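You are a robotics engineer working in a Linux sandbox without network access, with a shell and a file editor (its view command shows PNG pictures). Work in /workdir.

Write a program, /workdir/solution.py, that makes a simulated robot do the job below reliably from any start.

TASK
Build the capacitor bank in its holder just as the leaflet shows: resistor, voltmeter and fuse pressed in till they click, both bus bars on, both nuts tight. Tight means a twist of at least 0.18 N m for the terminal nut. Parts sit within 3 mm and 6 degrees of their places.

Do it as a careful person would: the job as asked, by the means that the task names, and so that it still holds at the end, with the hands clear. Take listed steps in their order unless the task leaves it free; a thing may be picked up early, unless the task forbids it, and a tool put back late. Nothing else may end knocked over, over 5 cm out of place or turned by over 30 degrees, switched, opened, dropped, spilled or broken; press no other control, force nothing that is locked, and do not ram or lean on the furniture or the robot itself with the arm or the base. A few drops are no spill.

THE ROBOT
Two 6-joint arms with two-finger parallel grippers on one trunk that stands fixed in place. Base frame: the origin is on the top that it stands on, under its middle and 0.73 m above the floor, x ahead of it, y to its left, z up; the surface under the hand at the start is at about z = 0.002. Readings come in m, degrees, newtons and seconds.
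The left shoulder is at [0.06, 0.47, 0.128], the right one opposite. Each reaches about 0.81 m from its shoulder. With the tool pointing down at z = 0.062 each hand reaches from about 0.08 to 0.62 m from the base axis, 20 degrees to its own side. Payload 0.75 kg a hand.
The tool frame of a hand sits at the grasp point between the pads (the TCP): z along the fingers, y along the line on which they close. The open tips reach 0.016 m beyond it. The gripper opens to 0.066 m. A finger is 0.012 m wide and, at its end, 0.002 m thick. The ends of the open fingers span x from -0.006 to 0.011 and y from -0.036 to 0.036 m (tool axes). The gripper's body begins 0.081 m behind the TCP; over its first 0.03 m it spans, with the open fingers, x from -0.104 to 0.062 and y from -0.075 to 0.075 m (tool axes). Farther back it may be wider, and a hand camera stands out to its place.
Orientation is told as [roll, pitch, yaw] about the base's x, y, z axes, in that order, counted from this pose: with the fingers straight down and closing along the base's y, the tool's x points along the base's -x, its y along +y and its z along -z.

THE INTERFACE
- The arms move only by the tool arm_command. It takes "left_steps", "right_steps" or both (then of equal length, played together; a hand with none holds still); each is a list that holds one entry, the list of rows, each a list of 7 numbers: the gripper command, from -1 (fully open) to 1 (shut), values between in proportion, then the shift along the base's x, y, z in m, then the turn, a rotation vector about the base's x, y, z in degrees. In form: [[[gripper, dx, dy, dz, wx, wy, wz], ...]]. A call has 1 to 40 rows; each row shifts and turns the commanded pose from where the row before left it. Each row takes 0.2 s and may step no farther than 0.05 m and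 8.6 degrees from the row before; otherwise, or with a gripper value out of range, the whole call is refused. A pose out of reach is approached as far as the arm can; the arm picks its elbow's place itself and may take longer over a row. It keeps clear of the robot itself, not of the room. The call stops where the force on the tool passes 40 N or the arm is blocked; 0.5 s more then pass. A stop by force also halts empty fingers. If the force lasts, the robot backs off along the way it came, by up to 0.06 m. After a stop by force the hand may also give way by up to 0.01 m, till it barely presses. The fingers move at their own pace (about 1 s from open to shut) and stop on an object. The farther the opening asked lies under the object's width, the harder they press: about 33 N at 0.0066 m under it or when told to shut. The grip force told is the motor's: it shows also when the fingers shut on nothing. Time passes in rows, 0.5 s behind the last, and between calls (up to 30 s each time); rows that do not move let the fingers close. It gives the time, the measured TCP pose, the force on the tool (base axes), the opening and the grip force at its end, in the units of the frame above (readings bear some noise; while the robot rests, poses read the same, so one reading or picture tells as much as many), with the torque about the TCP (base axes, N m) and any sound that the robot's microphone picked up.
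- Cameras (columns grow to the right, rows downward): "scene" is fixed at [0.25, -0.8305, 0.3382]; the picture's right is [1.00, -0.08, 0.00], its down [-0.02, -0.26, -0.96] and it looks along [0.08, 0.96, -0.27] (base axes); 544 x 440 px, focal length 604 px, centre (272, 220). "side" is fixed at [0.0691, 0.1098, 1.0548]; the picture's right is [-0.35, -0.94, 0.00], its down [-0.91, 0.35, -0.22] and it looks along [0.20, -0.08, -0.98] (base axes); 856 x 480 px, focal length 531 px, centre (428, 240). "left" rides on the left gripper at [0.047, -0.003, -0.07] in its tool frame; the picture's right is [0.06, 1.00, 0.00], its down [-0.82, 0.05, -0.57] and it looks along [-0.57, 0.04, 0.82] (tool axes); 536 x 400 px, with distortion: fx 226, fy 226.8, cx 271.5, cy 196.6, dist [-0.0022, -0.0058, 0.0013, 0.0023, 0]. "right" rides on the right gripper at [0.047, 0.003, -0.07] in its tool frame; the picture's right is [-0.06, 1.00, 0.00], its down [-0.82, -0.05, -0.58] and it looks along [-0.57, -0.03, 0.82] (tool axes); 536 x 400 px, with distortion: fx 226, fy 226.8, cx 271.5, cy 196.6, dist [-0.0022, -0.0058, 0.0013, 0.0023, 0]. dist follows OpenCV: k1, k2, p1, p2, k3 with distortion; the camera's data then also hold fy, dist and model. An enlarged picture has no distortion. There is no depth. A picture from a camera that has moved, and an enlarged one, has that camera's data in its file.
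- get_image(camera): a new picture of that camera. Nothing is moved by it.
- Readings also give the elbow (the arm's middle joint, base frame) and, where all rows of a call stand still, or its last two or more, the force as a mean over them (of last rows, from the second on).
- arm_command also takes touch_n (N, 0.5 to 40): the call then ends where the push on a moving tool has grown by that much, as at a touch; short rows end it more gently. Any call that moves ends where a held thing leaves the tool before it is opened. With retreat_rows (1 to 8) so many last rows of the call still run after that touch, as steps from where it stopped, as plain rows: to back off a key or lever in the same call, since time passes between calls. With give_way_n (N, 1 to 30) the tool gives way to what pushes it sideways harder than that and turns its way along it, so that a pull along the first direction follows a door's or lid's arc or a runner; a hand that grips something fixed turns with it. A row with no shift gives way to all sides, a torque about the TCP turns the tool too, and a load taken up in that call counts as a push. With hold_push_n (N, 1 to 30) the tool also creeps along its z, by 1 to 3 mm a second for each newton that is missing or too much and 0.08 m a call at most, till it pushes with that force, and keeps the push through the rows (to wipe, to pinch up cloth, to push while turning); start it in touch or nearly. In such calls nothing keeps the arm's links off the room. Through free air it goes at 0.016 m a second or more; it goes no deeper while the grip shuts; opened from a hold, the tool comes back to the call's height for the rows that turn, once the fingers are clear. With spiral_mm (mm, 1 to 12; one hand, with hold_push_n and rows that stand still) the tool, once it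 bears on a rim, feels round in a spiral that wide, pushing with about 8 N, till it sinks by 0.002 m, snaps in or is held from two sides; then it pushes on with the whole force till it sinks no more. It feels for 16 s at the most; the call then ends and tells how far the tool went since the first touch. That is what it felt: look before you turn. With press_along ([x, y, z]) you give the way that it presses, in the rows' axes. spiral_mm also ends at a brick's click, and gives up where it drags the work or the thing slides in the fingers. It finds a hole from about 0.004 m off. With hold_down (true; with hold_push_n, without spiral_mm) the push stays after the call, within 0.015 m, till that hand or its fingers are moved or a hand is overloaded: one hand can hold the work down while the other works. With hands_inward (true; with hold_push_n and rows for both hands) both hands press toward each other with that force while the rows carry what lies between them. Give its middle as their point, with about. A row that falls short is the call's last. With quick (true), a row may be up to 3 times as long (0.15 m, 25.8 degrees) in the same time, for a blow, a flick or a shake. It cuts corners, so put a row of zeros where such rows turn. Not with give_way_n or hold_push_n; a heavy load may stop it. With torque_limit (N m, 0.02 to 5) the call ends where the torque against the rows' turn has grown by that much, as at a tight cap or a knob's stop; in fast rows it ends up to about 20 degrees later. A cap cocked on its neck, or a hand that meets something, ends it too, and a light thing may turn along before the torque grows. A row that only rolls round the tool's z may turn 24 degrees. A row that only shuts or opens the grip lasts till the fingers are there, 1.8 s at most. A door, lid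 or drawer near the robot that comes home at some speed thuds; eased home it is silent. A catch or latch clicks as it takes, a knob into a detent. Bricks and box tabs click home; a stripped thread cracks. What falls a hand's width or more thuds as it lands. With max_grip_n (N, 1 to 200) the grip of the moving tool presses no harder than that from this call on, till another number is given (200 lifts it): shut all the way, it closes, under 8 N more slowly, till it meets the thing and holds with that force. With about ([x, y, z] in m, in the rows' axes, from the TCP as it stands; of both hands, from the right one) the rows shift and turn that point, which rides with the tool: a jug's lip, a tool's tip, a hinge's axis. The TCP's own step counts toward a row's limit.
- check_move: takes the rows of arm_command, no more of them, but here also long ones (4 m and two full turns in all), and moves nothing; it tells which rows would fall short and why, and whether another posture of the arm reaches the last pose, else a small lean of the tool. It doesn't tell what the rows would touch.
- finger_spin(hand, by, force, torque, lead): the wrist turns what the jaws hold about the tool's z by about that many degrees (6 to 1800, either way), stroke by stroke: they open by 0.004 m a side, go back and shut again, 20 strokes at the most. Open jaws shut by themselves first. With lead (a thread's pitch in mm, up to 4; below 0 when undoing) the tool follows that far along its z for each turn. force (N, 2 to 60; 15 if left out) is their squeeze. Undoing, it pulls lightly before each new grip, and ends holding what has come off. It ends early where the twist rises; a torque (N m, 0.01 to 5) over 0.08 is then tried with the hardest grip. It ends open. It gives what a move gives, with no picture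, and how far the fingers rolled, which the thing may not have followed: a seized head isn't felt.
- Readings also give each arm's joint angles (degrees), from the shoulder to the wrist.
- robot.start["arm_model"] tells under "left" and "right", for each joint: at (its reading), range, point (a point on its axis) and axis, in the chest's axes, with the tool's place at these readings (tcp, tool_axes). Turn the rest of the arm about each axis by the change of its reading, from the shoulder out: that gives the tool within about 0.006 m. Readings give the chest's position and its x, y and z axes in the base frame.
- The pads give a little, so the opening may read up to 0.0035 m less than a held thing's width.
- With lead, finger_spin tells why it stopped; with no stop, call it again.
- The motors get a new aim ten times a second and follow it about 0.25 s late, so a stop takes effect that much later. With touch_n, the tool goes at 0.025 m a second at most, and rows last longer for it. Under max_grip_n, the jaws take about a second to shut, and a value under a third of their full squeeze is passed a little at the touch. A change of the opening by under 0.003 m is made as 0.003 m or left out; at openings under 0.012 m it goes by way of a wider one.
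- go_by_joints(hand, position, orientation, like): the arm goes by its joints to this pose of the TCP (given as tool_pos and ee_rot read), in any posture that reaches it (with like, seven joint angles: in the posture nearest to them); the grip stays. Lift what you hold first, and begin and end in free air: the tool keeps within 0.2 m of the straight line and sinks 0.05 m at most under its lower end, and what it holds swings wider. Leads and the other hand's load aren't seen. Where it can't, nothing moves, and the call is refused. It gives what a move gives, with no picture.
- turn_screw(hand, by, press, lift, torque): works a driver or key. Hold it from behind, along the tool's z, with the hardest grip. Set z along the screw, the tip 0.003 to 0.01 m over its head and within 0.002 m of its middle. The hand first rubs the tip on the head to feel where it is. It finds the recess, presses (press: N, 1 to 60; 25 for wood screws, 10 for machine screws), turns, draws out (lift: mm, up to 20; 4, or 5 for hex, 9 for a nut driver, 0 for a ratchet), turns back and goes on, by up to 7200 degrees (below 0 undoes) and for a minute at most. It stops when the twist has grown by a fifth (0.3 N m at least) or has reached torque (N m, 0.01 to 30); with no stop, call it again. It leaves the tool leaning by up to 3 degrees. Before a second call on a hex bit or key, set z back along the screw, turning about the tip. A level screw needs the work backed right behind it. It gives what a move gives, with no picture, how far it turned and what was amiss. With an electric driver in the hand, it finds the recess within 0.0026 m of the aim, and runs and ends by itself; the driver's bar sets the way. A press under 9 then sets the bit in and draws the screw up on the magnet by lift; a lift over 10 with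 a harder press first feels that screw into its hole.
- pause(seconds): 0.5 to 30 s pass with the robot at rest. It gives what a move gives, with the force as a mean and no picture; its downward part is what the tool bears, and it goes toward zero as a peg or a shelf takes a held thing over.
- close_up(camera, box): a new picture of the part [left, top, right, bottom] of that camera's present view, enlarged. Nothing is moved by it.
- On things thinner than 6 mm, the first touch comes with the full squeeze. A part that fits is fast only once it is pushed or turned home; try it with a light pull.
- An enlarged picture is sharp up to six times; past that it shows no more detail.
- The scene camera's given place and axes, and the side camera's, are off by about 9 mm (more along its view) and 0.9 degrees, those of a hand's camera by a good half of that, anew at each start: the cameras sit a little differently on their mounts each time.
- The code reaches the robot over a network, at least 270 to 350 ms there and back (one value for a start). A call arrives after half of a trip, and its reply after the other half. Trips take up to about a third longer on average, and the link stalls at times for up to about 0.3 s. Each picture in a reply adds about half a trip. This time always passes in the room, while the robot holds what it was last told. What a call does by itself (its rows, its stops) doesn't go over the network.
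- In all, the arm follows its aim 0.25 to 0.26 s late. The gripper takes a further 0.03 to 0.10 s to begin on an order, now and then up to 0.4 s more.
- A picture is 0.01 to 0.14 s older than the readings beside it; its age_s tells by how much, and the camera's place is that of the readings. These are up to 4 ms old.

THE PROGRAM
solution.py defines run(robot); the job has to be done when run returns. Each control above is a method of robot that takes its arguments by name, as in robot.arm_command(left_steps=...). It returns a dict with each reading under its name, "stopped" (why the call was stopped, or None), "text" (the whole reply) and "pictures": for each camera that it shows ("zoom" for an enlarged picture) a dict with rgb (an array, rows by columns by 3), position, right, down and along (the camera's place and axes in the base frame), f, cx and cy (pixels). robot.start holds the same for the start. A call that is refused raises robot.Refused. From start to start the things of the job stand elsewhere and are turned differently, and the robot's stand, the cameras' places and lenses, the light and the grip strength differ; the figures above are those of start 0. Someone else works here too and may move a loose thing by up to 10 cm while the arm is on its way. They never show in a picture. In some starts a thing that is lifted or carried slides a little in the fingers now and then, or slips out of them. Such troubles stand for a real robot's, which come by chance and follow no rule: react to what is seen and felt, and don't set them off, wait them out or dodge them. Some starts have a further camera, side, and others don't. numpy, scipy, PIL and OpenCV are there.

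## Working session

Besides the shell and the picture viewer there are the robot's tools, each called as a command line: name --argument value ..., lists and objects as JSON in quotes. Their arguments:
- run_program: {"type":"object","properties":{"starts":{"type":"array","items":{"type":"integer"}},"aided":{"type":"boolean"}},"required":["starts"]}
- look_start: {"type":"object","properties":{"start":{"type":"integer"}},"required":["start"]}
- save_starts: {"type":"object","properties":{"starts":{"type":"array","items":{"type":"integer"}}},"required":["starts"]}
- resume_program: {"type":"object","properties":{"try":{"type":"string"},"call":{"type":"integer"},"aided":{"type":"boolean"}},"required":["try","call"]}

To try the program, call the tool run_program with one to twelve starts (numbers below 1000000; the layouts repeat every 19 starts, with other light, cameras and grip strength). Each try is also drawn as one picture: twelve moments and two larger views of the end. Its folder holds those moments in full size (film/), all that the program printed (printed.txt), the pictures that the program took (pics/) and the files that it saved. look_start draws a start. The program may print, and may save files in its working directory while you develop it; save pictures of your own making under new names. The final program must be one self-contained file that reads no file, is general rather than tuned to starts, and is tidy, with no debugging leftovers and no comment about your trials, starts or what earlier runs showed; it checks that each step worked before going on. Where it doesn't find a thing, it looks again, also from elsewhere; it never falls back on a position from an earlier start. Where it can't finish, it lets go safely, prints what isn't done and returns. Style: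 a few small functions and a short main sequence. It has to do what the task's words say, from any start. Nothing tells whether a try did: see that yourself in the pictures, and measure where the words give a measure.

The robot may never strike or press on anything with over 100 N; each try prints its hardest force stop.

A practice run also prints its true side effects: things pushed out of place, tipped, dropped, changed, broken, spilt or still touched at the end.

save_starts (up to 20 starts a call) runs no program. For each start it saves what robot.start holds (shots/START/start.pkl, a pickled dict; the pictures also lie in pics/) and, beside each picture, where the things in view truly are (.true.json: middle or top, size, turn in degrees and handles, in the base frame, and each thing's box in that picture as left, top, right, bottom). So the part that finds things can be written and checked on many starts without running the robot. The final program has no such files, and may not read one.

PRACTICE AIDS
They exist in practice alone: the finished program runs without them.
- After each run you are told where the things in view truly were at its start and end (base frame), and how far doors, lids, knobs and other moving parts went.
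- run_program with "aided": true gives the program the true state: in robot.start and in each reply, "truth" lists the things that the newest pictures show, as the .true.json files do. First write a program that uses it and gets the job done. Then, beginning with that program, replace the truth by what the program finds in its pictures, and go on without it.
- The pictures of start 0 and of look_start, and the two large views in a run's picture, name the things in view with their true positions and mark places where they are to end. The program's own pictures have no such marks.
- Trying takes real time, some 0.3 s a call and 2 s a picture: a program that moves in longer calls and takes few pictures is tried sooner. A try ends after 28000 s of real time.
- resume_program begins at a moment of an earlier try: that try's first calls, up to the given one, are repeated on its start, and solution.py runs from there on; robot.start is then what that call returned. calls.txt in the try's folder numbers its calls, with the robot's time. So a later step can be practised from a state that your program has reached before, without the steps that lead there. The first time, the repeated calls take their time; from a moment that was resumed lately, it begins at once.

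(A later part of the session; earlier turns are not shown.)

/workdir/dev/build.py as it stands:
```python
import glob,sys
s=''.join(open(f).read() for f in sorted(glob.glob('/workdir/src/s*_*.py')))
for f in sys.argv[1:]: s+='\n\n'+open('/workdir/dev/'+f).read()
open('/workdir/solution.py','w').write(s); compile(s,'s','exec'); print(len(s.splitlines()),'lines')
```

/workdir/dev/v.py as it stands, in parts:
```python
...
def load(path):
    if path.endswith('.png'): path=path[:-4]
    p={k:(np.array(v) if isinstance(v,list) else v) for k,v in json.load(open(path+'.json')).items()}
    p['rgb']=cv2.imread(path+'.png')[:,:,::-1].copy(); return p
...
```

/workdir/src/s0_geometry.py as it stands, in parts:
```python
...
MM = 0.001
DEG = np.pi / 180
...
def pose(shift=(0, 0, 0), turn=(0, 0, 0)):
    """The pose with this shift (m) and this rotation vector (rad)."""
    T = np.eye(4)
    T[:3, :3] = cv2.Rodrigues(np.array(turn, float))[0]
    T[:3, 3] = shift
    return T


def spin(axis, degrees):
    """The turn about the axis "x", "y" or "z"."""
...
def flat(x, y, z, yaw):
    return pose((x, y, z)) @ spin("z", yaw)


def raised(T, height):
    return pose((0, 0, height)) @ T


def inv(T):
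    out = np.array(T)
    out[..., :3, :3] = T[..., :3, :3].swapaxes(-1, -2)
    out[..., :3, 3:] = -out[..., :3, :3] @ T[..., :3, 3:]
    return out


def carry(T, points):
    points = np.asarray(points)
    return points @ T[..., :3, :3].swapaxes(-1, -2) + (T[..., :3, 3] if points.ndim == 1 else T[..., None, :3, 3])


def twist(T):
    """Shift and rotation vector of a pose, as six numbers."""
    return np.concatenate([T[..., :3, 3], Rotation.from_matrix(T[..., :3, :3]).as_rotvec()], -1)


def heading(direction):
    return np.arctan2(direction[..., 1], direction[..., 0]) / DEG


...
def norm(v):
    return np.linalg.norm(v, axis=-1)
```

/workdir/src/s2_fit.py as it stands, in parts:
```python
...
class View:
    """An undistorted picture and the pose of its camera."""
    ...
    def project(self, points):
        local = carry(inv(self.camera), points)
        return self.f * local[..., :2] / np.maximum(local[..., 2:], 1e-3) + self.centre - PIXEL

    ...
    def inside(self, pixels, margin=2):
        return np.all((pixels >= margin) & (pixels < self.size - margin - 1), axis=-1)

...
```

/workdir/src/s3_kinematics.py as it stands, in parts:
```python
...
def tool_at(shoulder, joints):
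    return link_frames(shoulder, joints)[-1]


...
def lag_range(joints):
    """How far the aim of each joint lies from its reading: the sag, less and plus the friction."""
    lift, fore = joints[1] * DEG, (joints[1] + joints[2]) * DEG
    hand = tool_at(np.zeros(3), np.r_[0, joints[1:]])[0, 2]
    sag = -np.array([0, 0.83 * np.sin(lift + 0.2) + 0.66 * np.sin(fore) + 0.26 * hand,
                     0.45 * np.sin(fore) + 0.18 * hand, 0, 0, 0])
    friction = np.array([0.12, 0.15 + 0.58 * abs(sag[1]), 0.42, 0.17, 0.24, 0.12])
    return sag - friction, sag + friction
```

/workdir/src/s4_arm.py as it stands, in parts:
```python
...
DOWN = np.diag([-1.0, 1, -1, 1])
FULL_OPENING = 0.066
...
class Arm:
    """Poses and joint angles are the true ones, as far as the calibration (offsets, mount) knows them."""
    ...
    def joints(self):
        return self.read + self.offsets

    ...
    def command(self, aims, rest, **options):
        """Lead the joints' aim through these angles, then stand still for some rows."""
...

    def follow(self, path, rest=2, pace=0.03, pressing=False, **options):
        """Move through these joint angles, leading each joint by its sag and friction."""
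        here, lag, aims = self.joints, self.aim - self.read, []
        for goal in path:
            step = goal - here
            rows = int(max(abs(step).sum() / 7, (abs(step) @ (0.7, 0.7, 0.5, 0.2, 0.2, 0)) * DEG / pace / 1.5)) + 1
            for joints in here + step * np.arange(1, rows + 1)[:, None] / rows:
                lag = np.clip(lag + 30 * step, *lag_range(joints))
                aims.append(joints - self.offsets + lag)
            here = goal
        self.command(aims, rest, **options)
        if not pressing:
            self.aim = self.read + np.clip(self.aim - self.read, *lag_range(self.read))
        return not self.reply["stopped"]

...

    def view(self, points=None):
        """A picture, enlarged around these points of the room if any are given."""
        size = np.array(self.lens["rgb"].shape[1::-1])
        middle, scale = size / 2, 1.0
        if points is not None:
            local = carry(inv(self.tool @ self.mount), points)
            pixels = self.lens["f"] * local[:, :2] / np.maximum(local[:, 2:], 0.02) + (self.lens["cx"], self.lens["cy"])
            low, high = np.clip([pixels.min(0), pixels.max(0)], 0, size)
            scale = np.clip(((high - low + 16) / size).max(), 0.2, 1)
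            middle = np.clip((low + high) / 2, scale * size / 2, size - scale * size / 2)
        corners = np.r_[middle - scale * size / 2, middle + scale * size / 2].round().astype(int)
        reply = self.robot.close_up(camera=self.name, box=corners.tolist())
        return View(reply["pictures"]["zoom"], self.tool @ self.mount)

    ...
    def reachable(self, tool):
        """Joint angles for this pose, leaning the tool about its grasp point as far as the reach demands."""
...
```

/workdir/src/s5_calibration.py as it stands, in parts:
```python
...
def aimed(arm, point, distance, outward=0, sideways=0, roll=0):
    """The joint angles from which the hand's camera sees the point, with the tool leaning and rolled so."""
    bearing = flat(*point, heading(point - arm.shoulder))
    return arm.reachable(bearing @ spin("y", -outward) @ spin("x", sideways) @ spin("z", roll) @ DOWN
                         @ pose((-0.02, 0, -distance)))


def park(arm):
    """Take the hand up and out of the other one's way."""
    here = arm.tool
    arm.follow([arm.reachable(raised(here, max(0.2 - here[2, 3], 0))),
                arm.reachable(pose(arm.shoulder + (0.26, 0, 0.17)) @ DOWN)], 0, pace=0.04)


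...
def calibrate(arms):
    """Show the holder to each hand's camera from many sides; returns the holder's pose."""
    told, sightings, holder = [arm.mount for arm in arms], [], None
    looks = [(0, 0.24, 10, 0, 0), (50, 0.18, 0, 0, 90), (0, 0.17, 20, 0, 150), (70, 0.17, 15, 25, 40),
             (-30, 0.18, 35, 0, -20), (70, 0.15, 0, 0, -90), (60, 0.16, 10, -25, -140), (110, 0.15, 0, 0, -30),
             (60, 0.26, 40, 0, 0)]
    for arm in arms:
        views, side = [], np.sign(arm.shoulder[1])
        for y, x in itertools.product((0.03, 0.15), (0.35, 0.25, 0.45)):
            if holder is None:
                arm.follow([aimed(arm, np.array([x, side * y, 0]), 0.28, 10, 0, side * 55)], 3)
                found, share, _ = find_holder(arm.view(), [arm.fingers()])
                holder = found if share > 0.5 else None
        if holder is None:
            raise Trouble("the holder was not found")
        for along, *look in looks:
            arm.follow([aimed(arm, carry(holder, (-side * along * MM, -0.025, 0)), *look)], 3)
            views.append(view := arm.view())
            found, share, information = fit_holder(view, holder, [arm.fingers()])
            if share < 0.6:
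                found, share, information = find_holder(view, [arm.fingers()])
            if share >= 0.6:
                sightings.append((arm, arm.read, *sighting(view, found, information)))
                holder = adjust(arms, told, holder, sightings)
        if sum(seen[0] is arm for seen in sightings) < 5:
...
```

View /workdir/pics/a.png

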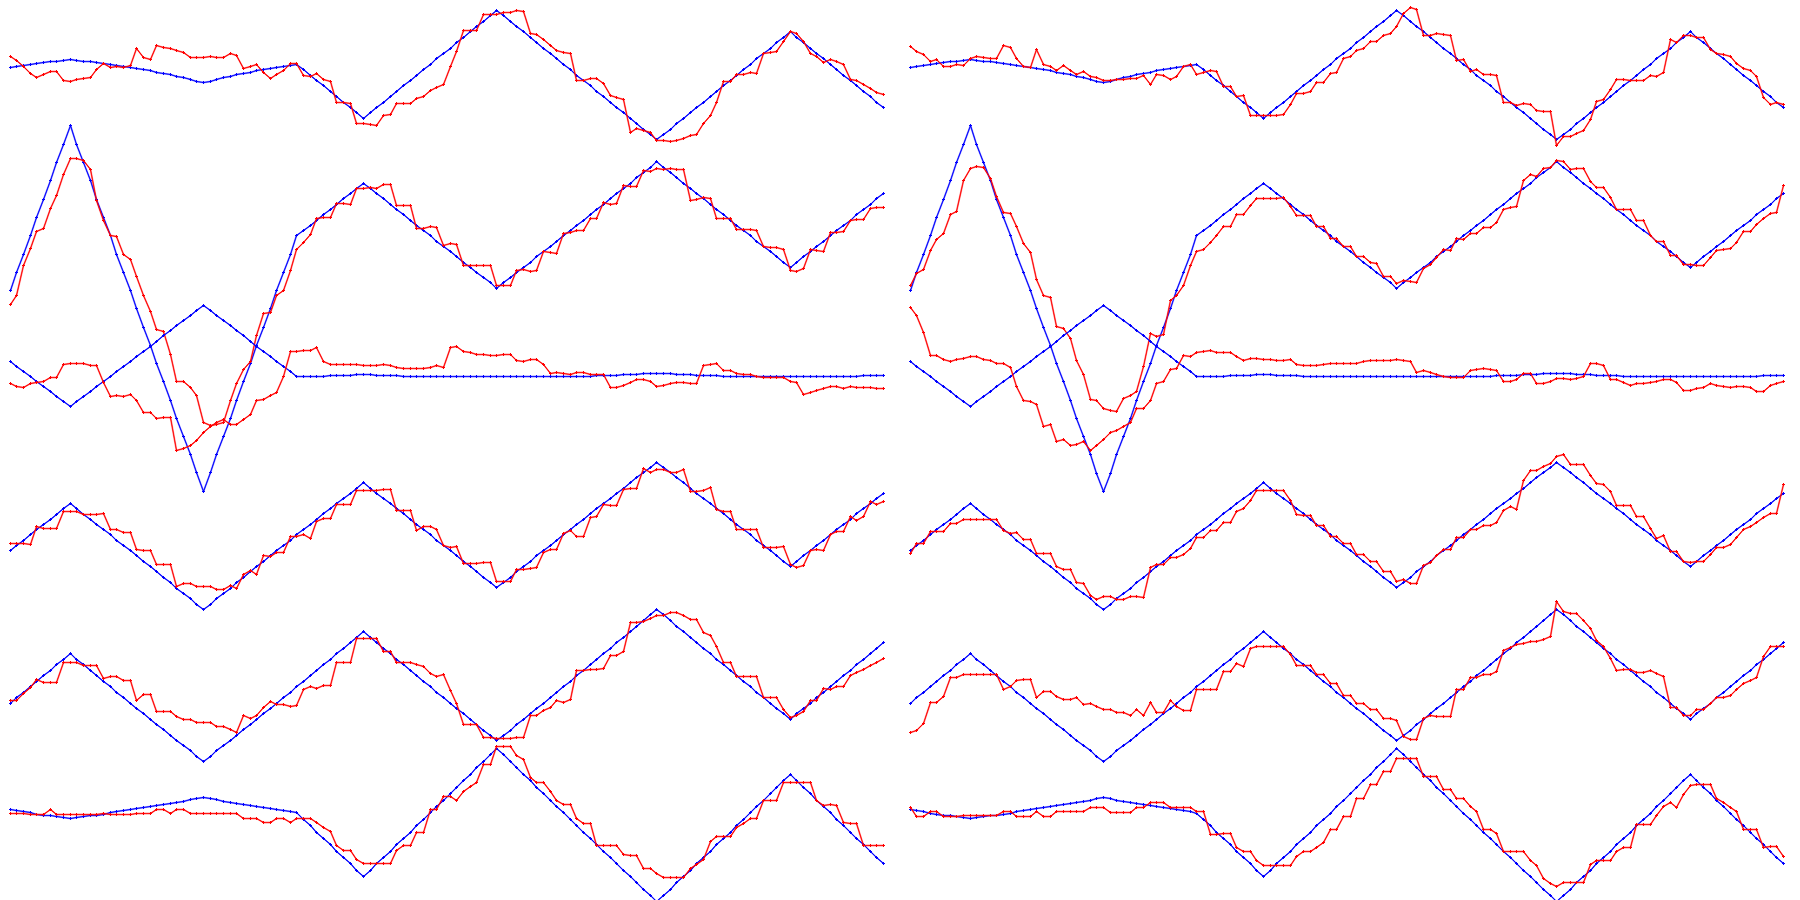

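```bash
cd /workdir; sed -i 's/lag = np.clip(lag + 30 \* step, \*lag_range(joints))/lag = np.clip(lag + lead * step \/ rows, *lag_range(joints))/; s/def follow(self, path, rest=2, pace=0.03, pressing=False, \*\*options)/def follow(self, path, rest=2, pace=0.03, pressing=False, lead=2, **options)/' src/s4_arm.py
cat > dev/t_ctl.py <<'E'
import pickle
def run(robot):
    arms=[Arm(robot,n) for n in('left','right')]; rng=np.random.default_rng(int(robot.start['left_tool_pos'][0]*1e4)); res=[]
    for a in arms: park(a)
    for a in arms:
        side=np.sign(a.shoulder[1])
        for i in range(4):
          for name,free,lead in(('all0',[1]*6,0),('all1',[1]*6,1),('all3',[1]*6,3),('ew0',[0,0,1,1,1,1],0),('ew1',[0,0,1,1,1,1],1),('w1',[0,1,1,1,1,1],1)):
            p=(rng.uniform(.3,.38),side*rng.uniform(.02,.16),.115)
            T=tool_at(a.shoulder,a.reachable(flat(*p,rng.uniform(-40,40))@DOWN@spin('y',rng.uniform(-10,10)))); P=np.array([[.0,0,.02]])
            e=lambda h:(carry(a.tool,P)-carry(raised(T,h),P)).mean(0)*1000
            a.follow([a.reachable(raised(T,.045)),a.reachable(raised(T,.02))],1); o=[e(.02)]
            for h in(.012,.008,.006,.004,.0025,.001,-.0005):
                tg=raised(T,h)
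                miss=lambda q:np.r_[(carry(tool_at(a.shoulder,q),P)-carry(tg,P)).ravel()/MM,twist(inv(tg)@tool_at(a.shoulder,q))[3:]/DEG/(3,3,1)]
                J=np.array([(miss(a.joints+.1*d)-miss(a.joints))/.1 for d in np.eye(6)]).T*(np.array(free) if h<.01 else 1)
                a.follow([a.joints+np.linalg.lstsq(J,-miss(a.joints),rcond=1e-9)[0]],1,lead=lead); o.append(e(h))
            res.append((name,carry(spin('z',-a.joints[0]),np.array(o))))
        park(a)
    pickle.dump(res,open('ctl.pkl','wb'))
E
python3 dev/build.py t_ctl.py; cat > dev/p16.py <<'E'
from core import *
R=sum([pickle.load(open(f,'rb')) for f in sorted(glob.glob('/workdir/runs/*/ctl.pkl'))[-2:]],[])
for n in dict.fromkeys(r[0] for r in R):
    E=np.array([r[1] for r in R if r[0]==n]); print(n,'lat rms',np.sqrt((E[...,:2]**2).sum(2).mean(0)),'max',norm(E[:,4:,:2]).max().round(2),'rad/tan/z',np.sqrt((E[:,4:]**2).mean((0,1))),'mean',E[:,4:].mean((0,1)),'first',E[:,0].mean(0),E[:,0].std(0))
E
```

```text
643 lines
```

run_program --starts '[3,5]'

```text
start 3: the program ran to its end; ended at 644 s after 390 calls; force stops 0; side effects: none; picture: runs/012_start3/film.png
truly, at the start (base frame, m): can capacitor middle [0.464, -0.062, 0.037], turned -163.0 degrees; can capacitor middle [0.307, 0.267, 0.037], turned -130.0 degrees; can capacitor middle [0.385, 0.211, 0.037], turned 114.0 degrees; can capacitor middle [0.095, 0.025, 0.035], turned 18.0 degrees; red bus bar middle [0.453, -0.267, 0.016], turned 83.0 degrees; black bus bar middle [0.473, 0.112, 0.016], turned -84.0 degrees; terminal nut middle [0.216, -0.309, 0.011], turned 130.0 degrees; terminal nut middle [0.069, -0.17, 0.009], turned -108.0 degrees; voltmeter middle [0.202, -0.172, 0.014], turned -61.0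 degrees; bleed resistor middle [0.235, -0.029, 0.01], turned -73.0 degrees; fuse cartridge middle [0.376, -0.291, 0.011], turned -164.0 degrees; brass spacer middle [0.265, -0.42, 0.015], turned -90.0 degrees; thrust collar middle [0.335, -0.42, 0.007], turned -90.0 degrees; thumb nut middle [0.405, -0.42, 0.011], turned -90.0 degrees; green stator coil middle [0.335, -0.485, 0.013], turned -40.0 degrees; green stator coil middle [0.265, -0.485, 0.013], turned 110.0 degrees
truly, at the end (base frame, m): can capacitor middle [0.464, -0.062, 0.037], turned -163.0 degrees; can capacitor middle [0.307, 0.267, 0.037], turned -130.0 degrees; can capacitor middle [0.385, 0.211, 0.037], turned 114.0 degrees; can capacitor middle [0.095, 0.025, 0.035], turned 18.0 degrees; red bus bar middle [0.453, -0.267, 0.016], turned 83.0 degrees; black bus bar middle [0.473, 0.112, 0.016], turned -84.0 degrees; terminal nut middle [0.216, -0.309, 0.011], turned 130.0 degrees; terminal nut middle [0.069, -0.17, 0.009], turned -108.0 degrees; voltmeter middle [0.202, -0.172, 0.014], turned -61.0 degrees; bleed resistor middle [0.235, -0.029, 0.01], turned -73.0 degrees; fuse cartridge middle [0.376, -0.291, 0.011], turned -164.0 degrees; clamp nut middle [0.306, 0.58, 0.074], turned -90.0 degrees; clamp bridge middle [0.26, 0.58, 0.072], turned -90.0 degrees; clamp nut middle [0.214, 0.58, 0.074], turned -90.0 degrees; green stator coil middle [0.335, -0.485, 0.013], turned -40.0 degrees; green stator coil middle [0.265, -0.485, 0.013], turned 110.0 degrees

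start 5: the program ran to its end; ended at 625 s after 389 calls; force stops 0; side effects: none; picture: runs/012_start5/film.png
truly, at the start (base frame, m): can capacitor middle [0.222, -0.033, 0.037], turned 80.0 degrees; can capacitor middle [0.377, 0.302, 0.037], turned 18.0 degrees; can capacitor middle [0.308, 0.221, 0.037], turned 136.0 degrees; can capacitor middle [0.46, 0.307, 0.037], turned -47.0 degrees; red bus bar middle [0.119, -0.135, 0.015], turned 27.0 degrees; black bus bar middle [0.102, 0.116, 0.015], turned 10.0 degrees; terminal nut middle [0.472, 0.028, 0.011], turned -104.0 degrees; terminal nut middle [0.434, -0.308, 0.011], turned -134.0 degrees; voltmeter middle [0.276, -0.237, 0.014], turned 1.0 degrees; bleed resistor middle [0.459, -0.033, 0.01], turned 147.0 degrees; fuse cartridge middle [0.445, 0.116, 0.011], turned 69.0 degrees; brass spacer middle [0.265, -0.37, 0.015], turned -90.0 degrees; thrust collar middle [0.335, -0.37, 0.007], turned -90.0 degrees; thumb nut middle [0.405, -0.37, 0.011], turned -90.0 degrees; leaflet middle [0.616, -0.07, 0.133], turned -92.0 degrees; green stator coil middle [0.335, -0.435, 0.013], turned -40.0 degrees
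truly, at the end (base frame, m): can capacitor middle [0.222, -0.033, 0.037], turned 80.0 degrees; can capacitor middle [0.377, 0.302, 0.037], turned 18.0 degrees; can capacitor middle [0.302, 0.291, 0.037], turned 121.0 degrees; can capacitor middle [0.46, 0.307, 0.037], turned -47.0 degrees; red bus bar middle [0.119, -0.135, 0.015], turned 27.0 degrees; black bus bar middle [0.102, 0.116, 0.015], turned 10.0 degrees; terminal nut middle [0.472, 0.028, 0.011], turned -104.0 degrees; terminal nut middle [0.434, -0.308, 0.011], turned -134.0 degrees; voltmeter middle [0.276, -0.237, 0.014], turned 1.0 degrees; bleed resistor middle [0.459, -0.033, 0.01], turned 147.0 degrees; fuse cartridge middle [0.445, 0.116, 0.011], turned 69.0 degrees; clamp nut middle [0.306, 0.63, 0.074], turned -90.0 degrees; green stator coil middle [0.335, -0.435, 0.013], turned -40.0 degrees; white stator coil middle [0.335, -0.505, 0.013], turned 160.0 degrees; clamp bridge middle [0.26, 0.63, 0.072], turned -90.0 degrees; green stator coil middle [0.265, -0.435, 0.013], turned 110.0 degrees
```

```bash
cd /workdir/dev; python3 p16.py
```

```text
all0 lat rms [1.43 1.04 0.93 0.82 1.13 1.12 0.9  1.21] max 2.62 rad/tan/z [0.89 0.65 1.47] mean [-0.02  0.06 -0.28] first [-0.46  0.13 -1.8 ] [0.86 1.04 2.06]
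all1 lat rms [1.83 1.39 1.44 1.08 1.16 1.34 0.97 1.1 ] max 2.98 rad/tan/z [0.95 0.65 1.61] mean [-0.06 -0.01 -0.92] first [-1.13 -0.31 -2.52] [1.14 0.83 1.28]
all3 lat rms [2.   1.51 1.15 1.4  1.26 1.27 1.3  1.1 ] max 3.23 rad/tan/z [1.01 0.71 1.75] mean [-0.11 -0.05 -0.96] first [-0.57 -0.02 -1.5 ] [1.3  1.41 2.06]
ew0 lat rms [1.54 1.15 0.84 0.66 0.86 0.62 0.78 0.63] max 1.7 rad/tan/z [0.54 0.49 1.05] mean [ 0.03  0.09 -0.06] first [-0.37  0.14 -1.9 ] [0.96 1.13 2.23]
ew1 lat rms [1.33 1.21 1.07 1.16 0.83 1.02 1.26 1.25] max 2.55 rad/tan/z [0.92 0.61 1.49] mean [-0.18  0.04 -0.69] first [-0.08  0.5  -1.88] [0.98 0.74 2.13]
w1 lat rms [1.57 1.28 1.28 1.09 1.15 1.07 0.89 0.95] max 2.21 rad/tan/z [0.89 0.49 1.68] mean [-0.16  0.01 -0.92] first [-0.89 -0.44 -2.5 ] [0.7  1.   1.62]
```

```bash
cd /workdir; python3 - <<'E'
s=open('src/s4_arm.py').read()
a=s.index('    def follow(self'); b=s.index('    def view(self')
s=s[:a]+'''    def follow(self, path, rest=2, pace=0.04, **options):
        """Move through these joint angles in free air, leading each joint by its sag and friction."""
        here, lag, aims = self.joints, self.aim - self.read, []
        for goal in path:
            steps = np.linspace(here, goal, 9)
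            poses = tool_at(self.shoulder, steps)
            moves = twist(inv(poses[:-1]) @ poses[1:])
            rows = int(8 * max(norm(moves[:, :3]).max() / pace, norm(moves[:, 3:]).max() / (7 * DEG))) + 1
            for joints in np.linspace(here, goal, rows + 1)[1:]:
                lag = np.clip(lag + (goal - here) / rows, *lag_range(joints))
                aims.append(joints - self.offsets + lag)
            here = goal
        self.command(aims, rest, **options)
        self.aim = self.read + np.clip(self.aim - self.read, *lag_range(self.read))
        return not self.reply["stopped"]

    def trim(self, target, points):
        """A short step that brings these points of the tool to where the target pose has them.

        Waist and shoulder stay, since they start with a jerk.
        """
        def miss(joints):
            tool = tool_at(self.shoulder, joints)
            gaps = (carry(tool, points) - carry(target, points)) * (1, 1, 0.5) / np.sqrt(len(points))
            return np.r_[gaps.ravel() / MM, 0.3 * twist(inv(target) @ tool)[3:] / DEG]

        error = miss(self.joints)
        slopes = np.array([(miss(self.joints + 0.1 * step) - error) / 0.1 for step in np.eye(6)[2:]]).T
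        step = np.r_[0, 0, np.linalg.lstsq(slopes, -error, rcond=None)[0]]
        self.command(np.linspace(self.aim, self.aim + 0.85 * step, int(abs(step).max() / 0.8) + 2)[1:], 1)

    def set_opening(self, opening):
        self.grip = float(np.clip(1 - 2 * opening / FULL_OPENING, -1, 1))
        self.command([self.aim], 1)

'''+s[b:]
open('src/s4_arm.py','w').write(s)
s=open('src/s3_kinematics.py').read()
s=s.replace("friction = np.array([0.12, 0.15 + 0.58 * abs(sag[1]), 0.42, 0.17, 0.24, 0.12])","friction = np.array([0.1, 0.1 + 0.45 * abs(sag[1]), 0.27, 0.12, 0.16, 0.1])")
open('src/s3_kinematics.py','w').write(s)
s=open('src/s5_calibration.py').read()
s=s.replace('''[(0, 0.24, 10, 0, 0), (50, 0.18, 0, 0, 90), (0, 0.17, 20, 0, 150), (70, 0.17, 15, 25, 40),
             (-30, 0.18, 35, 0, -20), (70, 0.15, 0, 0, -90), (60, 0.16, 10, -25, -140), (110, 0.15, 0, 0, -30),
             (60, 0.26, 40, 0, 0)]''','''[(30, 0.24, 10, 0, 60), (30, 0.18, 10, 0, 140), (80, 0.17, 0, 0, 90), (70, 0.17, 15, 25, 30),
             (-30, 0.18, 35, 0, -20), (60, 0.16, 10, -25, -80), (50, 0.15, 5, 0, -140), (110, 0.15, 0, 0, -60),
             (60, 0.26, 40, 0, 0)]''').replace("*look)], 3)","*side_roll(look, side))], 2)").replace("side * 55)], 3)","side * 55)])").replace("], 0, pace=0.04)","], 0)")
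s=s.replace("for along, *look in looks:","for along, distance, outward, sideways, roll in looks:").replace("            arm.follow([aimed(arm, carry(holder, (-side * along * MM, -0.025, 0)), *side_roll(look, side))], 2)","            point = carry(holder, (-side * along * MM, -0.025, 0))\n            arm.follow([aimed(arm, point, distance, outward, side * sideways, side * roll)])")
open('src/s5_calibration.py','w').write(s)
E
cat > dev/t_survey.py <<'E'
import pickle,time
np.set_printoptions(precision=2,suppress=True,linewidth=170)
def packed(v): return dict(pic=dict(rgb=v.rgb,f=v.f,cx=v.centre[0],cy=v.centre[1]),cam=v.camera)
def run(robot):
    arms=[Arm(robot,n) for n in('left','right')]
    for a in arms: park(a)
    holder=calibrate(arms)
    print('holder',holder[:3,3]*1000,round(heading(holder[:,0]),2),'t',arms[1].reply['t'])
    out=[]
    for a in arms:
        side=np.sign(a.shoulder[1])
        for x,y in((.13,.22),(.29,.2),(.44,.18)):
            a.follow([a.reachable(pose((x,side*y,.27))@DOWN)])
            r=robot.close_up(camera=a.name,box=[0,0,536,400]); v=View(r['pictures']['zoom'],a.tool@a.mount)
            Z=[]; truth=[t for t in r.get('truth',[]) if 'centre' in t]
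            for t in truth:
                px=v.project(np.array(t['centre']))
                if v.inside(px,10) and px[1]<200 and t['name']!='leaflet':
                    h=.125 if 'bar' in t['name'] else .04
                    Z.append((t,packed(a.view(np.array(t['centre'])+h*np.array([[1,0,0],[-1,0,0],[0,1,0],[0,-1,0]])))))
            out.append(dict(packed(v),h=a.name,tool=a.tool,opening=a.opening,truth=truth,zooms=Z))
        park(a)
    pickle.dump(dict(holder=holder,views=out),open('survey.pkl','wb'))
E
python3 dev/build.py t_survey.py
```

```text
635 lines
```

run_program --starts '[2,4,23,28,31,34,35,44]' --aided true

```text
start 2: the program ran to its end; ended at 138 s after 83 calls; force stops 0; side effects: none; picture: runs/013_start2/film.png
truly, at the start (base frame, m): can capacitor middle [0.113, 0.009, 0.035], turned 173.0 degrees; can capacitor middle [0.157, 0.135, 0.035], turned -119.0 degrees; can capacitor middle [0.559, 0.282, 0.035], turned 47.0 degrees; can capacitor middle [0.355, 0.266, 0.037], turned -54.0 degrees; red bus bar middle [0.174, -0.162, 0.015], turned 107.0 degrees; black bus bar middle [0.231, 0.166, 0.016], turned 98.0 degrees; terminal nut middle [0.317, -0.163, 0.011], turned -119.0 degrees; terminal nut middle [0.428, -0.141, 0.011], turned 155.0 degrees; voltmeter middle [0.353, -0.259, 0.014], turned 171.0 degrees; bleed resistor middle [0.472, 0.084, 0.01], turned 120.0 degrees; fuse cartridge middle [0.402, -0.194, 0.011], turned 176.0 degrees; leaflet middle [0.625, 0.009, 0.133], turned -91.0 degrees; brass spacer middle [0.265, -0.37, 0.015], turned -90.0 degrees; thrust collar middle [0.335, -0.37, 0.007], turned -90.0 degrees; thumb nut middle [0.405, -0.37, 0.011], turned -90.0 degrees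; green stator coil middle [0.265, -0.435, 0.013], turned 110.0 degrees
truly, at the end (base frame, m): can capacitor middle [0.113, 0.009, 0.035], turned 173.0 degrees; can capacitor middle [0.157, 0.135, 0.035], turned -119.0 degrees; can capacitor middle [0.559, 0.282, 0.035], turned 47.0 degrees; can capacitor middle [0.355, 0.266, 0.037], turned -54.0 degrees; red bus bar middle [0.174, -0.162, 0.015], turned 107.0 degrees; black bus bar middle [0.231, 0.166, 0.016], turned 98.0 degrees; terminal nut middle [0.317, -0.163, 0.011], turned -119.0 degrees; terminal nut middle [0.428, -0.141, 0.011], turned 155.0 degrees; voltmeter middle [0.353, -0.259, 0.014], turned 171.0 degrees; bleed resistor middle [0.472, 0.084, 0.01], turned 120.0 degrees; fuse cartridge middle [0.402, -0.194, 0.011], turned 176.0 degrees; clamp nut middle [0.306, 0.63, 0.074], turned -90.0 degrees; green stator coil middle [0.335, -0.435, 0.013], turned -40.0 degrees; clamp bridge middle [0.26, 0.63, 0.072], turned -90.0 degrees; white stator coil middle [0.335, -0.505, 0.013], turned 160.0 degrees; green stator coil middle [0.265, -0.435, 0.013], turned 110.0 degrees
holder [373.02   8.79   7.  ] -90.21 t 98.3

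start 4: the program ran to its end; ended at 128 s after 80 calls; force stops 0; side effects: none; picture: runs/013_start4/film.png
truly, at the start (base frame, m): can capacitor middle [0.484, -0.155, 0.037], turned -89.0 degrees; can capacitor middle [0.445, 0.048, 0.037], turned 150.0 degrees; can capacitor middle [0.44, 0.168, 0.037], turned 146.0 degrees; can capacitor middle [0.152, 0.126, 0.035], turned -65.0 degrees; red bus bar middle [0.252, -0.338, 0.016], turned 91.0 degrees; black bus bar middle [0.118, -0.202, 0.014], turned 123.0 degrees; terminal nut middle [0.455, -0.321, 0.011], turned 178.0 degrees; terminal nut middle [0.36, -0.315, 0.011], turned -86.0 degrees; voltmeter middle [0.47, -0.46, 0.014], turned 173.0 degrees; bleed resistor middle [0.466, -0.066, 0.01], turned -26.0 degrees; fuse cartridge middle [0.48, -0.373, 0.011], turned 177.0 degrees; leaflet middle [0.494, 0.5, 0.133], turned -90.0 degrees; clamp nut middle [0.306, 0.48, 0.074], turned -90.0 degrees; clamp bridge middle [0.26, 0.48, 0.072], turned -90.0 degrees; clamp nut middle [0.214, 0.48, 0.074], turned -90.0 degrees; burnt coil middle [0.26, 0.48, 0.035], turned -90.0 degrees
truly, at the end (base frame, m): can capacitor middle [0.484, -0.155, 0.037], turned -89.0 degrees; can capacitor middle [0.445, 0.048, 0.037], turned 150.0 degrees; can capacitor middle [0.44, 0.168, 0.037], turned 146.0 degrees; can capacitor middle [0.152, 0.126, 0.035], turned -65.0 degrees; red bus bar middle [0.252, -0.338, 0.016], turned 91.0 degrees; black bus bar middle [0.118, -0.202, 0.014], turned 123.0 degrees; terminal nut middle [0.455, -0.321, 0.011], turned 178.0 degrees; terminal nut middle [0.36, -0.315, 0.011], turned -86.0 degrees; voltmeter middle [0.47, -0.46, 0.014], turned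 173.0 degrees; bleed resistor middle [0.466, -0.066, 0.01], turned -26.0 degrees; fuse cartridge middle [0.48, -0.373, 0.011], turned 177.0 degrees; clamp nut middle [0.306, 0.48, 0.074], turned -90.0 degrees; clamp bridge middle [0.26, 0.48, 0.072], turned -90.0 degrees; clamp nut middle [0.214, 0.48, 0.074], turned -90.0 degrees; burnt coil middle [0.26, 0.48, 0.035], turned -90.0 degrees; leaflet middle [0.494, 0.5, 0.133], turned -90.0 degrees
holder [ 374.19 -140.98    7.  ] -90.08 t 92.7

start 23: the program ran to its end; ended at 136 s after 80 calls; force stops 0; side effects: none; picture: runs/013_start23/film.png
truly, at the start (base frame, m): can capacitor middle [0.484, -0.155, 0.037], turned -89.0 degrees; can capacitor middle [0.445, 0.048, 0.037], turned 150.0 degrees; can capacitor middle [0.44, 0.168, 0.037], turned 146.0 degrees; can capacitor middle [0.152, 0.126, 0.035], turned -65.0 degrees; red bus bar middle [0.252, -0.338, 0.016], turned 91.0 degrees; black bus bar middle [0.118, -0.202, 0.014], turned 123.0 degrees; terminal nut middle [0.455, -0.321, 0.011], turned 178.0 degrees; terminal nut middle [0.36, -0.315, 0.011], turned -86.0 degrees; voltmeter middle [0.47, -0.46, 0.014], turned 173.0 degrees; bleed resistor middle [0.466, -0.066, 0.01], turned -26.0 degrees; fuse cartridge middle [0.48, -0.373, 0.011], turned 177.0 degrees; clamp nut middle [0.306, 0.48, 0.074], turned -90.0 degrees; clamp bridge middle [0.26, 0.48, 0.072], turned -90.0 degrees; clamp nut middle [0.214, 0.48, 0.074], turned -90.0 degrees; burnt coil middle [0.26, 0.48, 0.035], turned -90.0 degrees; leaflet middle [0.494, 0.5, 0.133], turned -90.0 degrees
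truly, at the end (base frame, m): can capacitor middle [0.484, -0.155, 0.037], turned -89.0 degrees; can capacitor middle [0.445, 0.048, 0.037], turned 150.0 degrees; can capacitor middle [0.44, 0.168, 0.037], turned 146.0 degrees; can capacitor middle [0.152, 0.126, 0.035], turned -65.0 degrees; red bus bar middle [0.252, -0.338, 0.016], turned 91.0 degrees; black bus bar middle [0.118, -0.202, 0.014], turned 123.0 degrees; terminal nut middle [0.455, -0.321, 0.011], turned 178.0 degrees; terminal nut middle [0.36, -0.315, 0.011], turned -86.0 degrees; voltmeter middle [0.47, -0.46, 0.014], turned 173.0 degrees; bleed resistor middle [0.466, -0.066, 0.01], turned -26.0 degrees; fuse cartridge middle [0.48, -0.373, 0.011], turned 177.0 degrees; clamp nut middle [0.306, 0.48, 0.074], turned -90.0 degrees; clamp bridge middle [0.26, 0.48, 0.072], turned -90.0 degrees; clamp nut middle [0.214, 0.48, 0.074], turned -90.0 degrees; burnt coil middle [0.26, 0.48, 0.035], turned -90.0 degrees; leaflet middle [0.494, 0.5, 0.133], turned -90.0 degrees
holder [ 373.59 -140.01    7.  ] -89.99 t 96.8

start 28: the program ran to its end; ended at 146 s after 83 calls; force stops 0; side effects: none; picture: runs/013_start28/film.png
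truly, at the start (base frame, m): can capacitor middle [0.396, 0.24, 0.037], turned -13.0 degrees; can capacitor middle [0.146, 0.192, 0.035], turned -110.0 degrees; can capacitor middle [0.447, 0.143, 0.037], turned 87.0 degrees; can capacitor middle [0.232, 0.357, 0.037], turned 140.0 degrees; red bus bar middle [0.491, -0.311, 0.016], turned -3.0 degrees; black bus bar middle [0.289, 0.182, 0.016], turned 69.0 degrees; terminal nut middle [0.16, -0.161, 0.009], turned -167.0 degrees; terminal nut middle [0.452, -0.001, 0.011], turned -34.0 degrees; voltmeter middle [0.224, -0.289, 0.014], turned 157.0 degrees; bleed resistor middle [0.465, -0.162, 0.01], turned 16.0 degrees; fuse cartridge middle [0.475, -0.075, 0.011], turned 29.0 degrees; brass spacer middle [0.265, -0.42, 0.015], turned -90.0 degrees; thrust collar middle [0.335, -0.42, 0.007], turned -90.0 degrees; leaflet middle [0.624, -0.042, 0.133], turned -91.0 degrees; thumb nut middle [0.405, -0.42, 0.011], turned -90.0 degrees; green stator coil middle [0.265, -0.485, 0.013], turned 110.0 degrees
truly, at the end (base frame, m): can capacitor middle [0.396, 0.24, 0.037], turned -13.0 degrees; can capacitor middle [0.146, 0.192, 0.035], turned -110.0 degrees; can capacitor middle [0.447, 0.143, 0.037], turned 87.0 degrees; can capacitor middle [0.232, 0.357, 0.037], turned 140.0 degrees; red bus bar middle [0.491, -0.311, 0.016], turned -3.0 degrees; black bus bar middle [0.289, 0.182, 0.016], turned 69.0 degrees; terminal nut middle [0.16, -0.161, 0.009], turned -167.0 degrees; terminal nut middle [0.452, -0.001, 0.011], turned -34.0 degrees; voltmeter middle [0.224, -0.289, 0.014], turned 157.0 degrees; bleed resistor middle [0.465, -0.162, 0.01], turned 16.0 degrees; fuse cartridge middle [0.475, -0.075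, 0.011], turned 29.0 degrees; clamp nut middle [0.306, 0.58, 0.074], turned -90.0 degrees; clamp bridge middle [0.26, 0.58, 0.072], turned -90.0 degrees; clamp nut middle [0.214, 0.58, 0.074], turned -90.0 degrees; green stator coil middle [0.335, -0.485, 0.013], turned -40.0 degrees; green stator coil middle [0.265, -0.485, 0.013], turned 110.0 degrees
holder [366.27 -38.28   7.  ] -89.36 t 104.5

start 31: the program ran to its end; ended at 143 s after 91 calls; force stops 0; side effects: none; picture: runs/013_start31/film.png
truly, at the start (base frame, m): can capacitor middle [0.381, 0.359, 0.037], turned -160.0 degrees; can capacitor middle [0.455, 0.384, 0.037], turned 87.0 degrees; can capacitor middle [0.279, 0.402, 0.037], turned 5.0 degrees; can capacitor middle [0.261, 0.17, 0.037], turned 17.0 degrees; red bus bar middle [0.222, -0.146, 0.016], turned 99.0 degrees; black bus bar middle [0.118, 0.127, 0.014], turned 62.0 degrees; terminal nut middle [0.266, 0.076, 0.011], turned 8.0 degrees; terminal nut middle [0.461, -0.129, 0.011], turned -46.0 degrees; voltmeter middle [0.456, 0.068, 0.014], turned 99.0 degrees; bleed resistor middle [0.387, -0.234, 0.01], turned 29.0 degrees; fuse cartridge middle [0.34, -0.15, 0.011], turned 146.0 degrees; white stator coil middle [0.405, -0.455, 0.013], turned 10.0 degrees; white stator coil middle [0.335, -0.455, 0.013], turned 160.0 degrees; yellow stator coil middle [0.405, -0.385, 0.013], turned 60.0 degrees; green stator coil middle [0.335, -0.385, 0.013], turned -40.0 degrees; stator base middle [0.347, -0.59, 0.047], turned -90.0 degrees
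truly, at the end (base frame, m): can capacitor middle [0.381, 0.359, 0.037], turned -160.0 degrees; can capacitor middle [0.455, 0.384, 0.037], turned 87.0 degrees; can capacitor middle [0.279, 0.402, 0.037], turned 5.0 degrees; can capacitor middle [0.261, 0.17, 0.037], turned 17.0 degrees; red bus bar middle [0.222, -0.146, 0.016], turned 99.0 degrees; black bus bar middle [0.118, 0.127, 0.014], turned 62.0 degrees; terminal nut middle [0.266, 0.076, 0.011], turned 8.0 degrees; terminal nut middle [0.461, -0.129, 0.011], turned -46.0 degrees; voltmeter middle [0.456, 0.068, 0.014], turned 99.0 degrees; bleed resistor middle [0.387, -0.234, 0.01], turned 29.0 degrees; fuse cartridge middle [0.34, -0.15, 0.011], turned 146.0 degrees; white stator coil middle [0.335, -0.455, 0.013], turned 160.0 degrees; yellow stator coil middle [0.265, -0.455, 0.013], turned -90.0 degrees; white stator coil middle [0.405, -0.455, 0.013], turned 10.0 degrees; green stator coil middle [0.335, -0.385, 0.013], turned -40.0 degrees; green stator coil middle [0.265, -0.385, 0.013], turned 110.0 degrees
holder [361.07  60.9    7.  ] -89.64 t 100.2

start 34: the program ran to its end; ended at 137 s after 81 calls; force stops 0; side effects: none; picture: runs/013_start34/film.png
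truly, at the start (base frame, m): can capacitor middle [0.473, -0.173, 0.037], turned -63.0 degrees; can capacitor middle [0.239, 0.136, 0.037], turned 46.0 degrees; can capacitor middle [0.466, 0.152, 0.037], turned 61.0 degrees; can capacitor middle [0.557, 0.294, 0.035], turned 8.0 degrees; red bus bar middle [0.151, -0.236, 0.015], turned -152.0 degrees; black bus bar middle [0.235, 0.341, 0.016], turned 169.0 degrees; terminal nut middle [0.202, -0.355, 0.01], turned -43.0 degrees; terminal nut middle [0.376, -0.275, 0.011], turned -15.0 degrees; voltmeter middle [0.469, 0.06, 0.014], turned -60.0 degrees; bleed resistor middle [0.384, -0.229, 0.01], turned -3.0 degrees; fuse cartridge middle [0.265, 0.053, 0.011], turned -102.0 degrees; thrust collar middle [0.335, -0.42, 0.007], turned -90.0 degrees; brass spacer middle [0.265, -0.42, 0.015], turned -90.0 degrees; thumb nut middle [0.405, -0.42, 0.011], turned -90.0 degrees; green stator coil middle [0.335, -0.485, 0.013], turned -40.0 degrees; green stator coil middle [0.265, -0.485, 0.013], turned 110.0 degrees
truly, at the end (base frame, m): can capacitor middle [0.473, -0.173, 0.037], turned -63.0 degrees; can capacitor middle [0.239, 0.136, 0.037], turned 46.0 degrees; can capacitor middle [0.466, 0.152, 0.037], turned 61.0 degrees; can capacitor middle [0.557, 0.294, 0.035], turned 8.0 degrees; red bus bar middle [0.151, -0.236, 0.015], turned -152.0 degrees; black bus bar middle [0.235, 0.341, 0.016], turned 169.0 degrees; terminal nut middle [0.202, -0.355, 0.01], turned -43.0 degrees; terminal nut middle [0.376, -0.275, 0.011], turned -15.0 degrees; voltmeter middle [0.469, 0.06, 0.014], turned -60.0 degrees; bleed resistor middle [0.384, -0.229, 0.01], turned -3.0 degrees; fuse cartridge middle [0.265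, 0.053, 0.011], turned -102.0 degrees; clamp nut middle [0.306, 0.58, 0.074], turned -90.0 degrees; clamp bridge middle [0.26, 0.58, 0.072], turned -90.0 degrees; clamp nut middle [0.214, 0.58, 0.074], turned -90.0 degrees; green stator coil middle [0.335, -0.485, 0.013], turned -40.0 degrees; burnt coil middle [0.26, 0.58, 0.035], turned -90.0 degrees
holder [371.46 -40.06   7.  ] -89.5 t 99.5

start 35: the program ran to its end; ended at 142 s after 89 calls; force stops 0; side effects: none; picture: runs/013_start35/film.png
truly, at the start (base frame, m): can capacitor middle [0.08, 0.129, 0.035], turned 15.0 degrees; can capacitor middle [0.416, 0.304, 0.037], turned 115.0 degrees; can capacitor middle [0.222, 0.372, 0.037], turned 95.0 degrees; can capacitor middle [0.456, 0.424, 0.035], turned -90.0 degrees; red bus bar middle [0.098, -0.1, 0.014], turned 104.0 degrees; black bus bar middle [0.251, 0.212, 0.016], turned 66.0 degrees; terminal nut middle [0.302, -0.164, 0.011], turned -32.0 degrees; terminal nut middle [0.412, -0.229, 0.011], turned 65.0 degrees; voltmeter middle [0.442, 0.01, 0.014], turned 29.0 degrees; bleed resistor middle [0.163, 0.057, 0.008], turned -152.0 degrees; fuse cartridge middle [0.558, -0.251, 0.009], turned 165.0 degrees; thrust collar middle [0.335, -0.32, 0.007], turned -90.0 degrees; brass spacer middle [0.265, -0.32, 0.015], turned -90.0 degrees; thumb nut middle [0.405, -0.32, 0.011], turned -90.0 degrees; leaflet middle [0.619, 0.045, 0.133], turned -89.0 degrees; green stator coil middle [0.335, -0.385, 0.013], turned -40.0 degrees
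truly, at the end (base frame, m): can capacitor middle [0.08, 0.129, 0.035], turned 15.0 degrees; can capacitor middle [0.416, 0.304, 0.037], turned 115.0 degrees; can capacitor middle [0.222, 0.372, 0.037], turned 95.0 degrees; can capacitor middle [0.456, 0.424, 0.035], turned -90.0 degrees; red bus bar middle [0.098, -0.1, 0.014], turned 104.0 degrees; black bus bar middle [0.251, 0.212, 0.016], turned 66.0 degrees; terminal nut middle [0.302, -0.164, 0.011], turned -32.0 degrees; terminal nut middle [0.412, -0.229, 0.011], turned 65.0 degrees; voltmeter middle [0.442, 0.01, 0.014], turned 29.0 degrees; bleed resistor middle [0.163, 0.057, 0.008], turned -152.0 degrees; fuse cartridge middle [0.558, -0.251, 0.009], turned 165.0 degrees; white stator coil middle [0.335, -0.455, 0.013], turned 160.0 degrees; yellow stator coil middle [0.265, -0.455, 0.013], turned -90.0 degrees; green stator coil middle [0.335, -0.385, 0.013], turned -40.0 degrees; white stator coil middle [0.405, -0.455, 0.013], turned 10.0 degrees; green stator coil middle [0.265, -0.385, 0.013], turned 110.0 degrees
holder [372.22  65.61   7.  ] -89.34 t 102.1

start 44: the program ran to its end; ended at 134 s after 80 calls; force stops 0; side effects: none; picture: runs/013_start44/film.png
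truly, at the start (base frame, m): can capacitor middle [0.438, 0.292, 0.037], turned -121.0 degrees; can capacitor middle [0.468, 0.039, 0.037], turned -82.0 degrees; can capacitor middle [0.216, 0.277, 0.037], turned 80.0 degrees; can capacitor middle [0.13, 0.197, 0.035], turned 105.0 degrees; red bus bar middle [0.128, -0.142, 0.015], turned 130.0 degrees; black bus bar middle [0.119, 0.097, 0.015], turned -165.0 degrees; terminal nut middle [0.273, -0.017, 0.011], turned -93.0 degrees; terminal nut middle [0.24, -0.366, 0.01], turned -166.0 degrees; voltmeter middle [0.458, -0.375, 0.014], turned 70.0 degrees; bleed resistor middle [0.398, -0.252, 0.01], turned -180.0 degrees; fuse cartridge middle [0.443, -0.186, 0.011], turned 94.0 degrees; leaflet middle [0.622, -0.022, 0.133], turned -92.0 degrees; brass spacer middle [0.265, -0.42, 0.015], turned -90.0 degrees; thrust collar middle [0.335, -0.42, 0.007], turned -90.0 degrees; thumb nut middle [0.405, -0.42, 0.011], turned -90.0 degrees; green stator coil middle [0.335, -0.485, 0.013], turned -40.0 degrees
truly, at the end (base frame, m): can capacitor middle [0.438, 0.292, 0.037], turned -121.0 degrees; can capacitor middle [0.468, 0.039, 0.037], turned -82.0 degrees; can capacitor middle [0.216, 0.277, 0.037], turned 80.0 degrees; can capacitor middle [0.13, 0.197, 0.035], turned 105.0 degrees; red bus bar middle [0.128, -0.142, 0.015], turned 130.0 degrees; black bus bar middle [0.119, 0.097, 0.015], turned -165.0 degrees; terminal nut middle [0.273, -0.017, 0.011], turned -93.0 degrees; terminal nut middle [0.24, -0.366, 0.01], turned -166.0 degrees; voltmeter middle [0.458, -0.375, 0.014], turned 70.0 degrees; bleed resistor middle [0.398, -0.252, 0.01], turned -180.0 degrees; fuse cartridge middle [0.443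, -0.186, 0.011], turned 94.0 degrees; clamp nut middle [0.306, 0.58, 0.074], turned -90.0 degrees; clamp bridge middle [0.26, 0.58, 0.072], turned -90.0 degrees; clamp nut middle [0.214, 0.58, 0.074], turned -90.0 degrees; green stator coil middle [0.335, -0.485, 0.013], turned -40.0 degrees; green stator coil middle [0.265, -0.485, 0.013], turned 110.0 degrees
holder [374.48 -38.2    7.  ] -89.64 t 98.5
```

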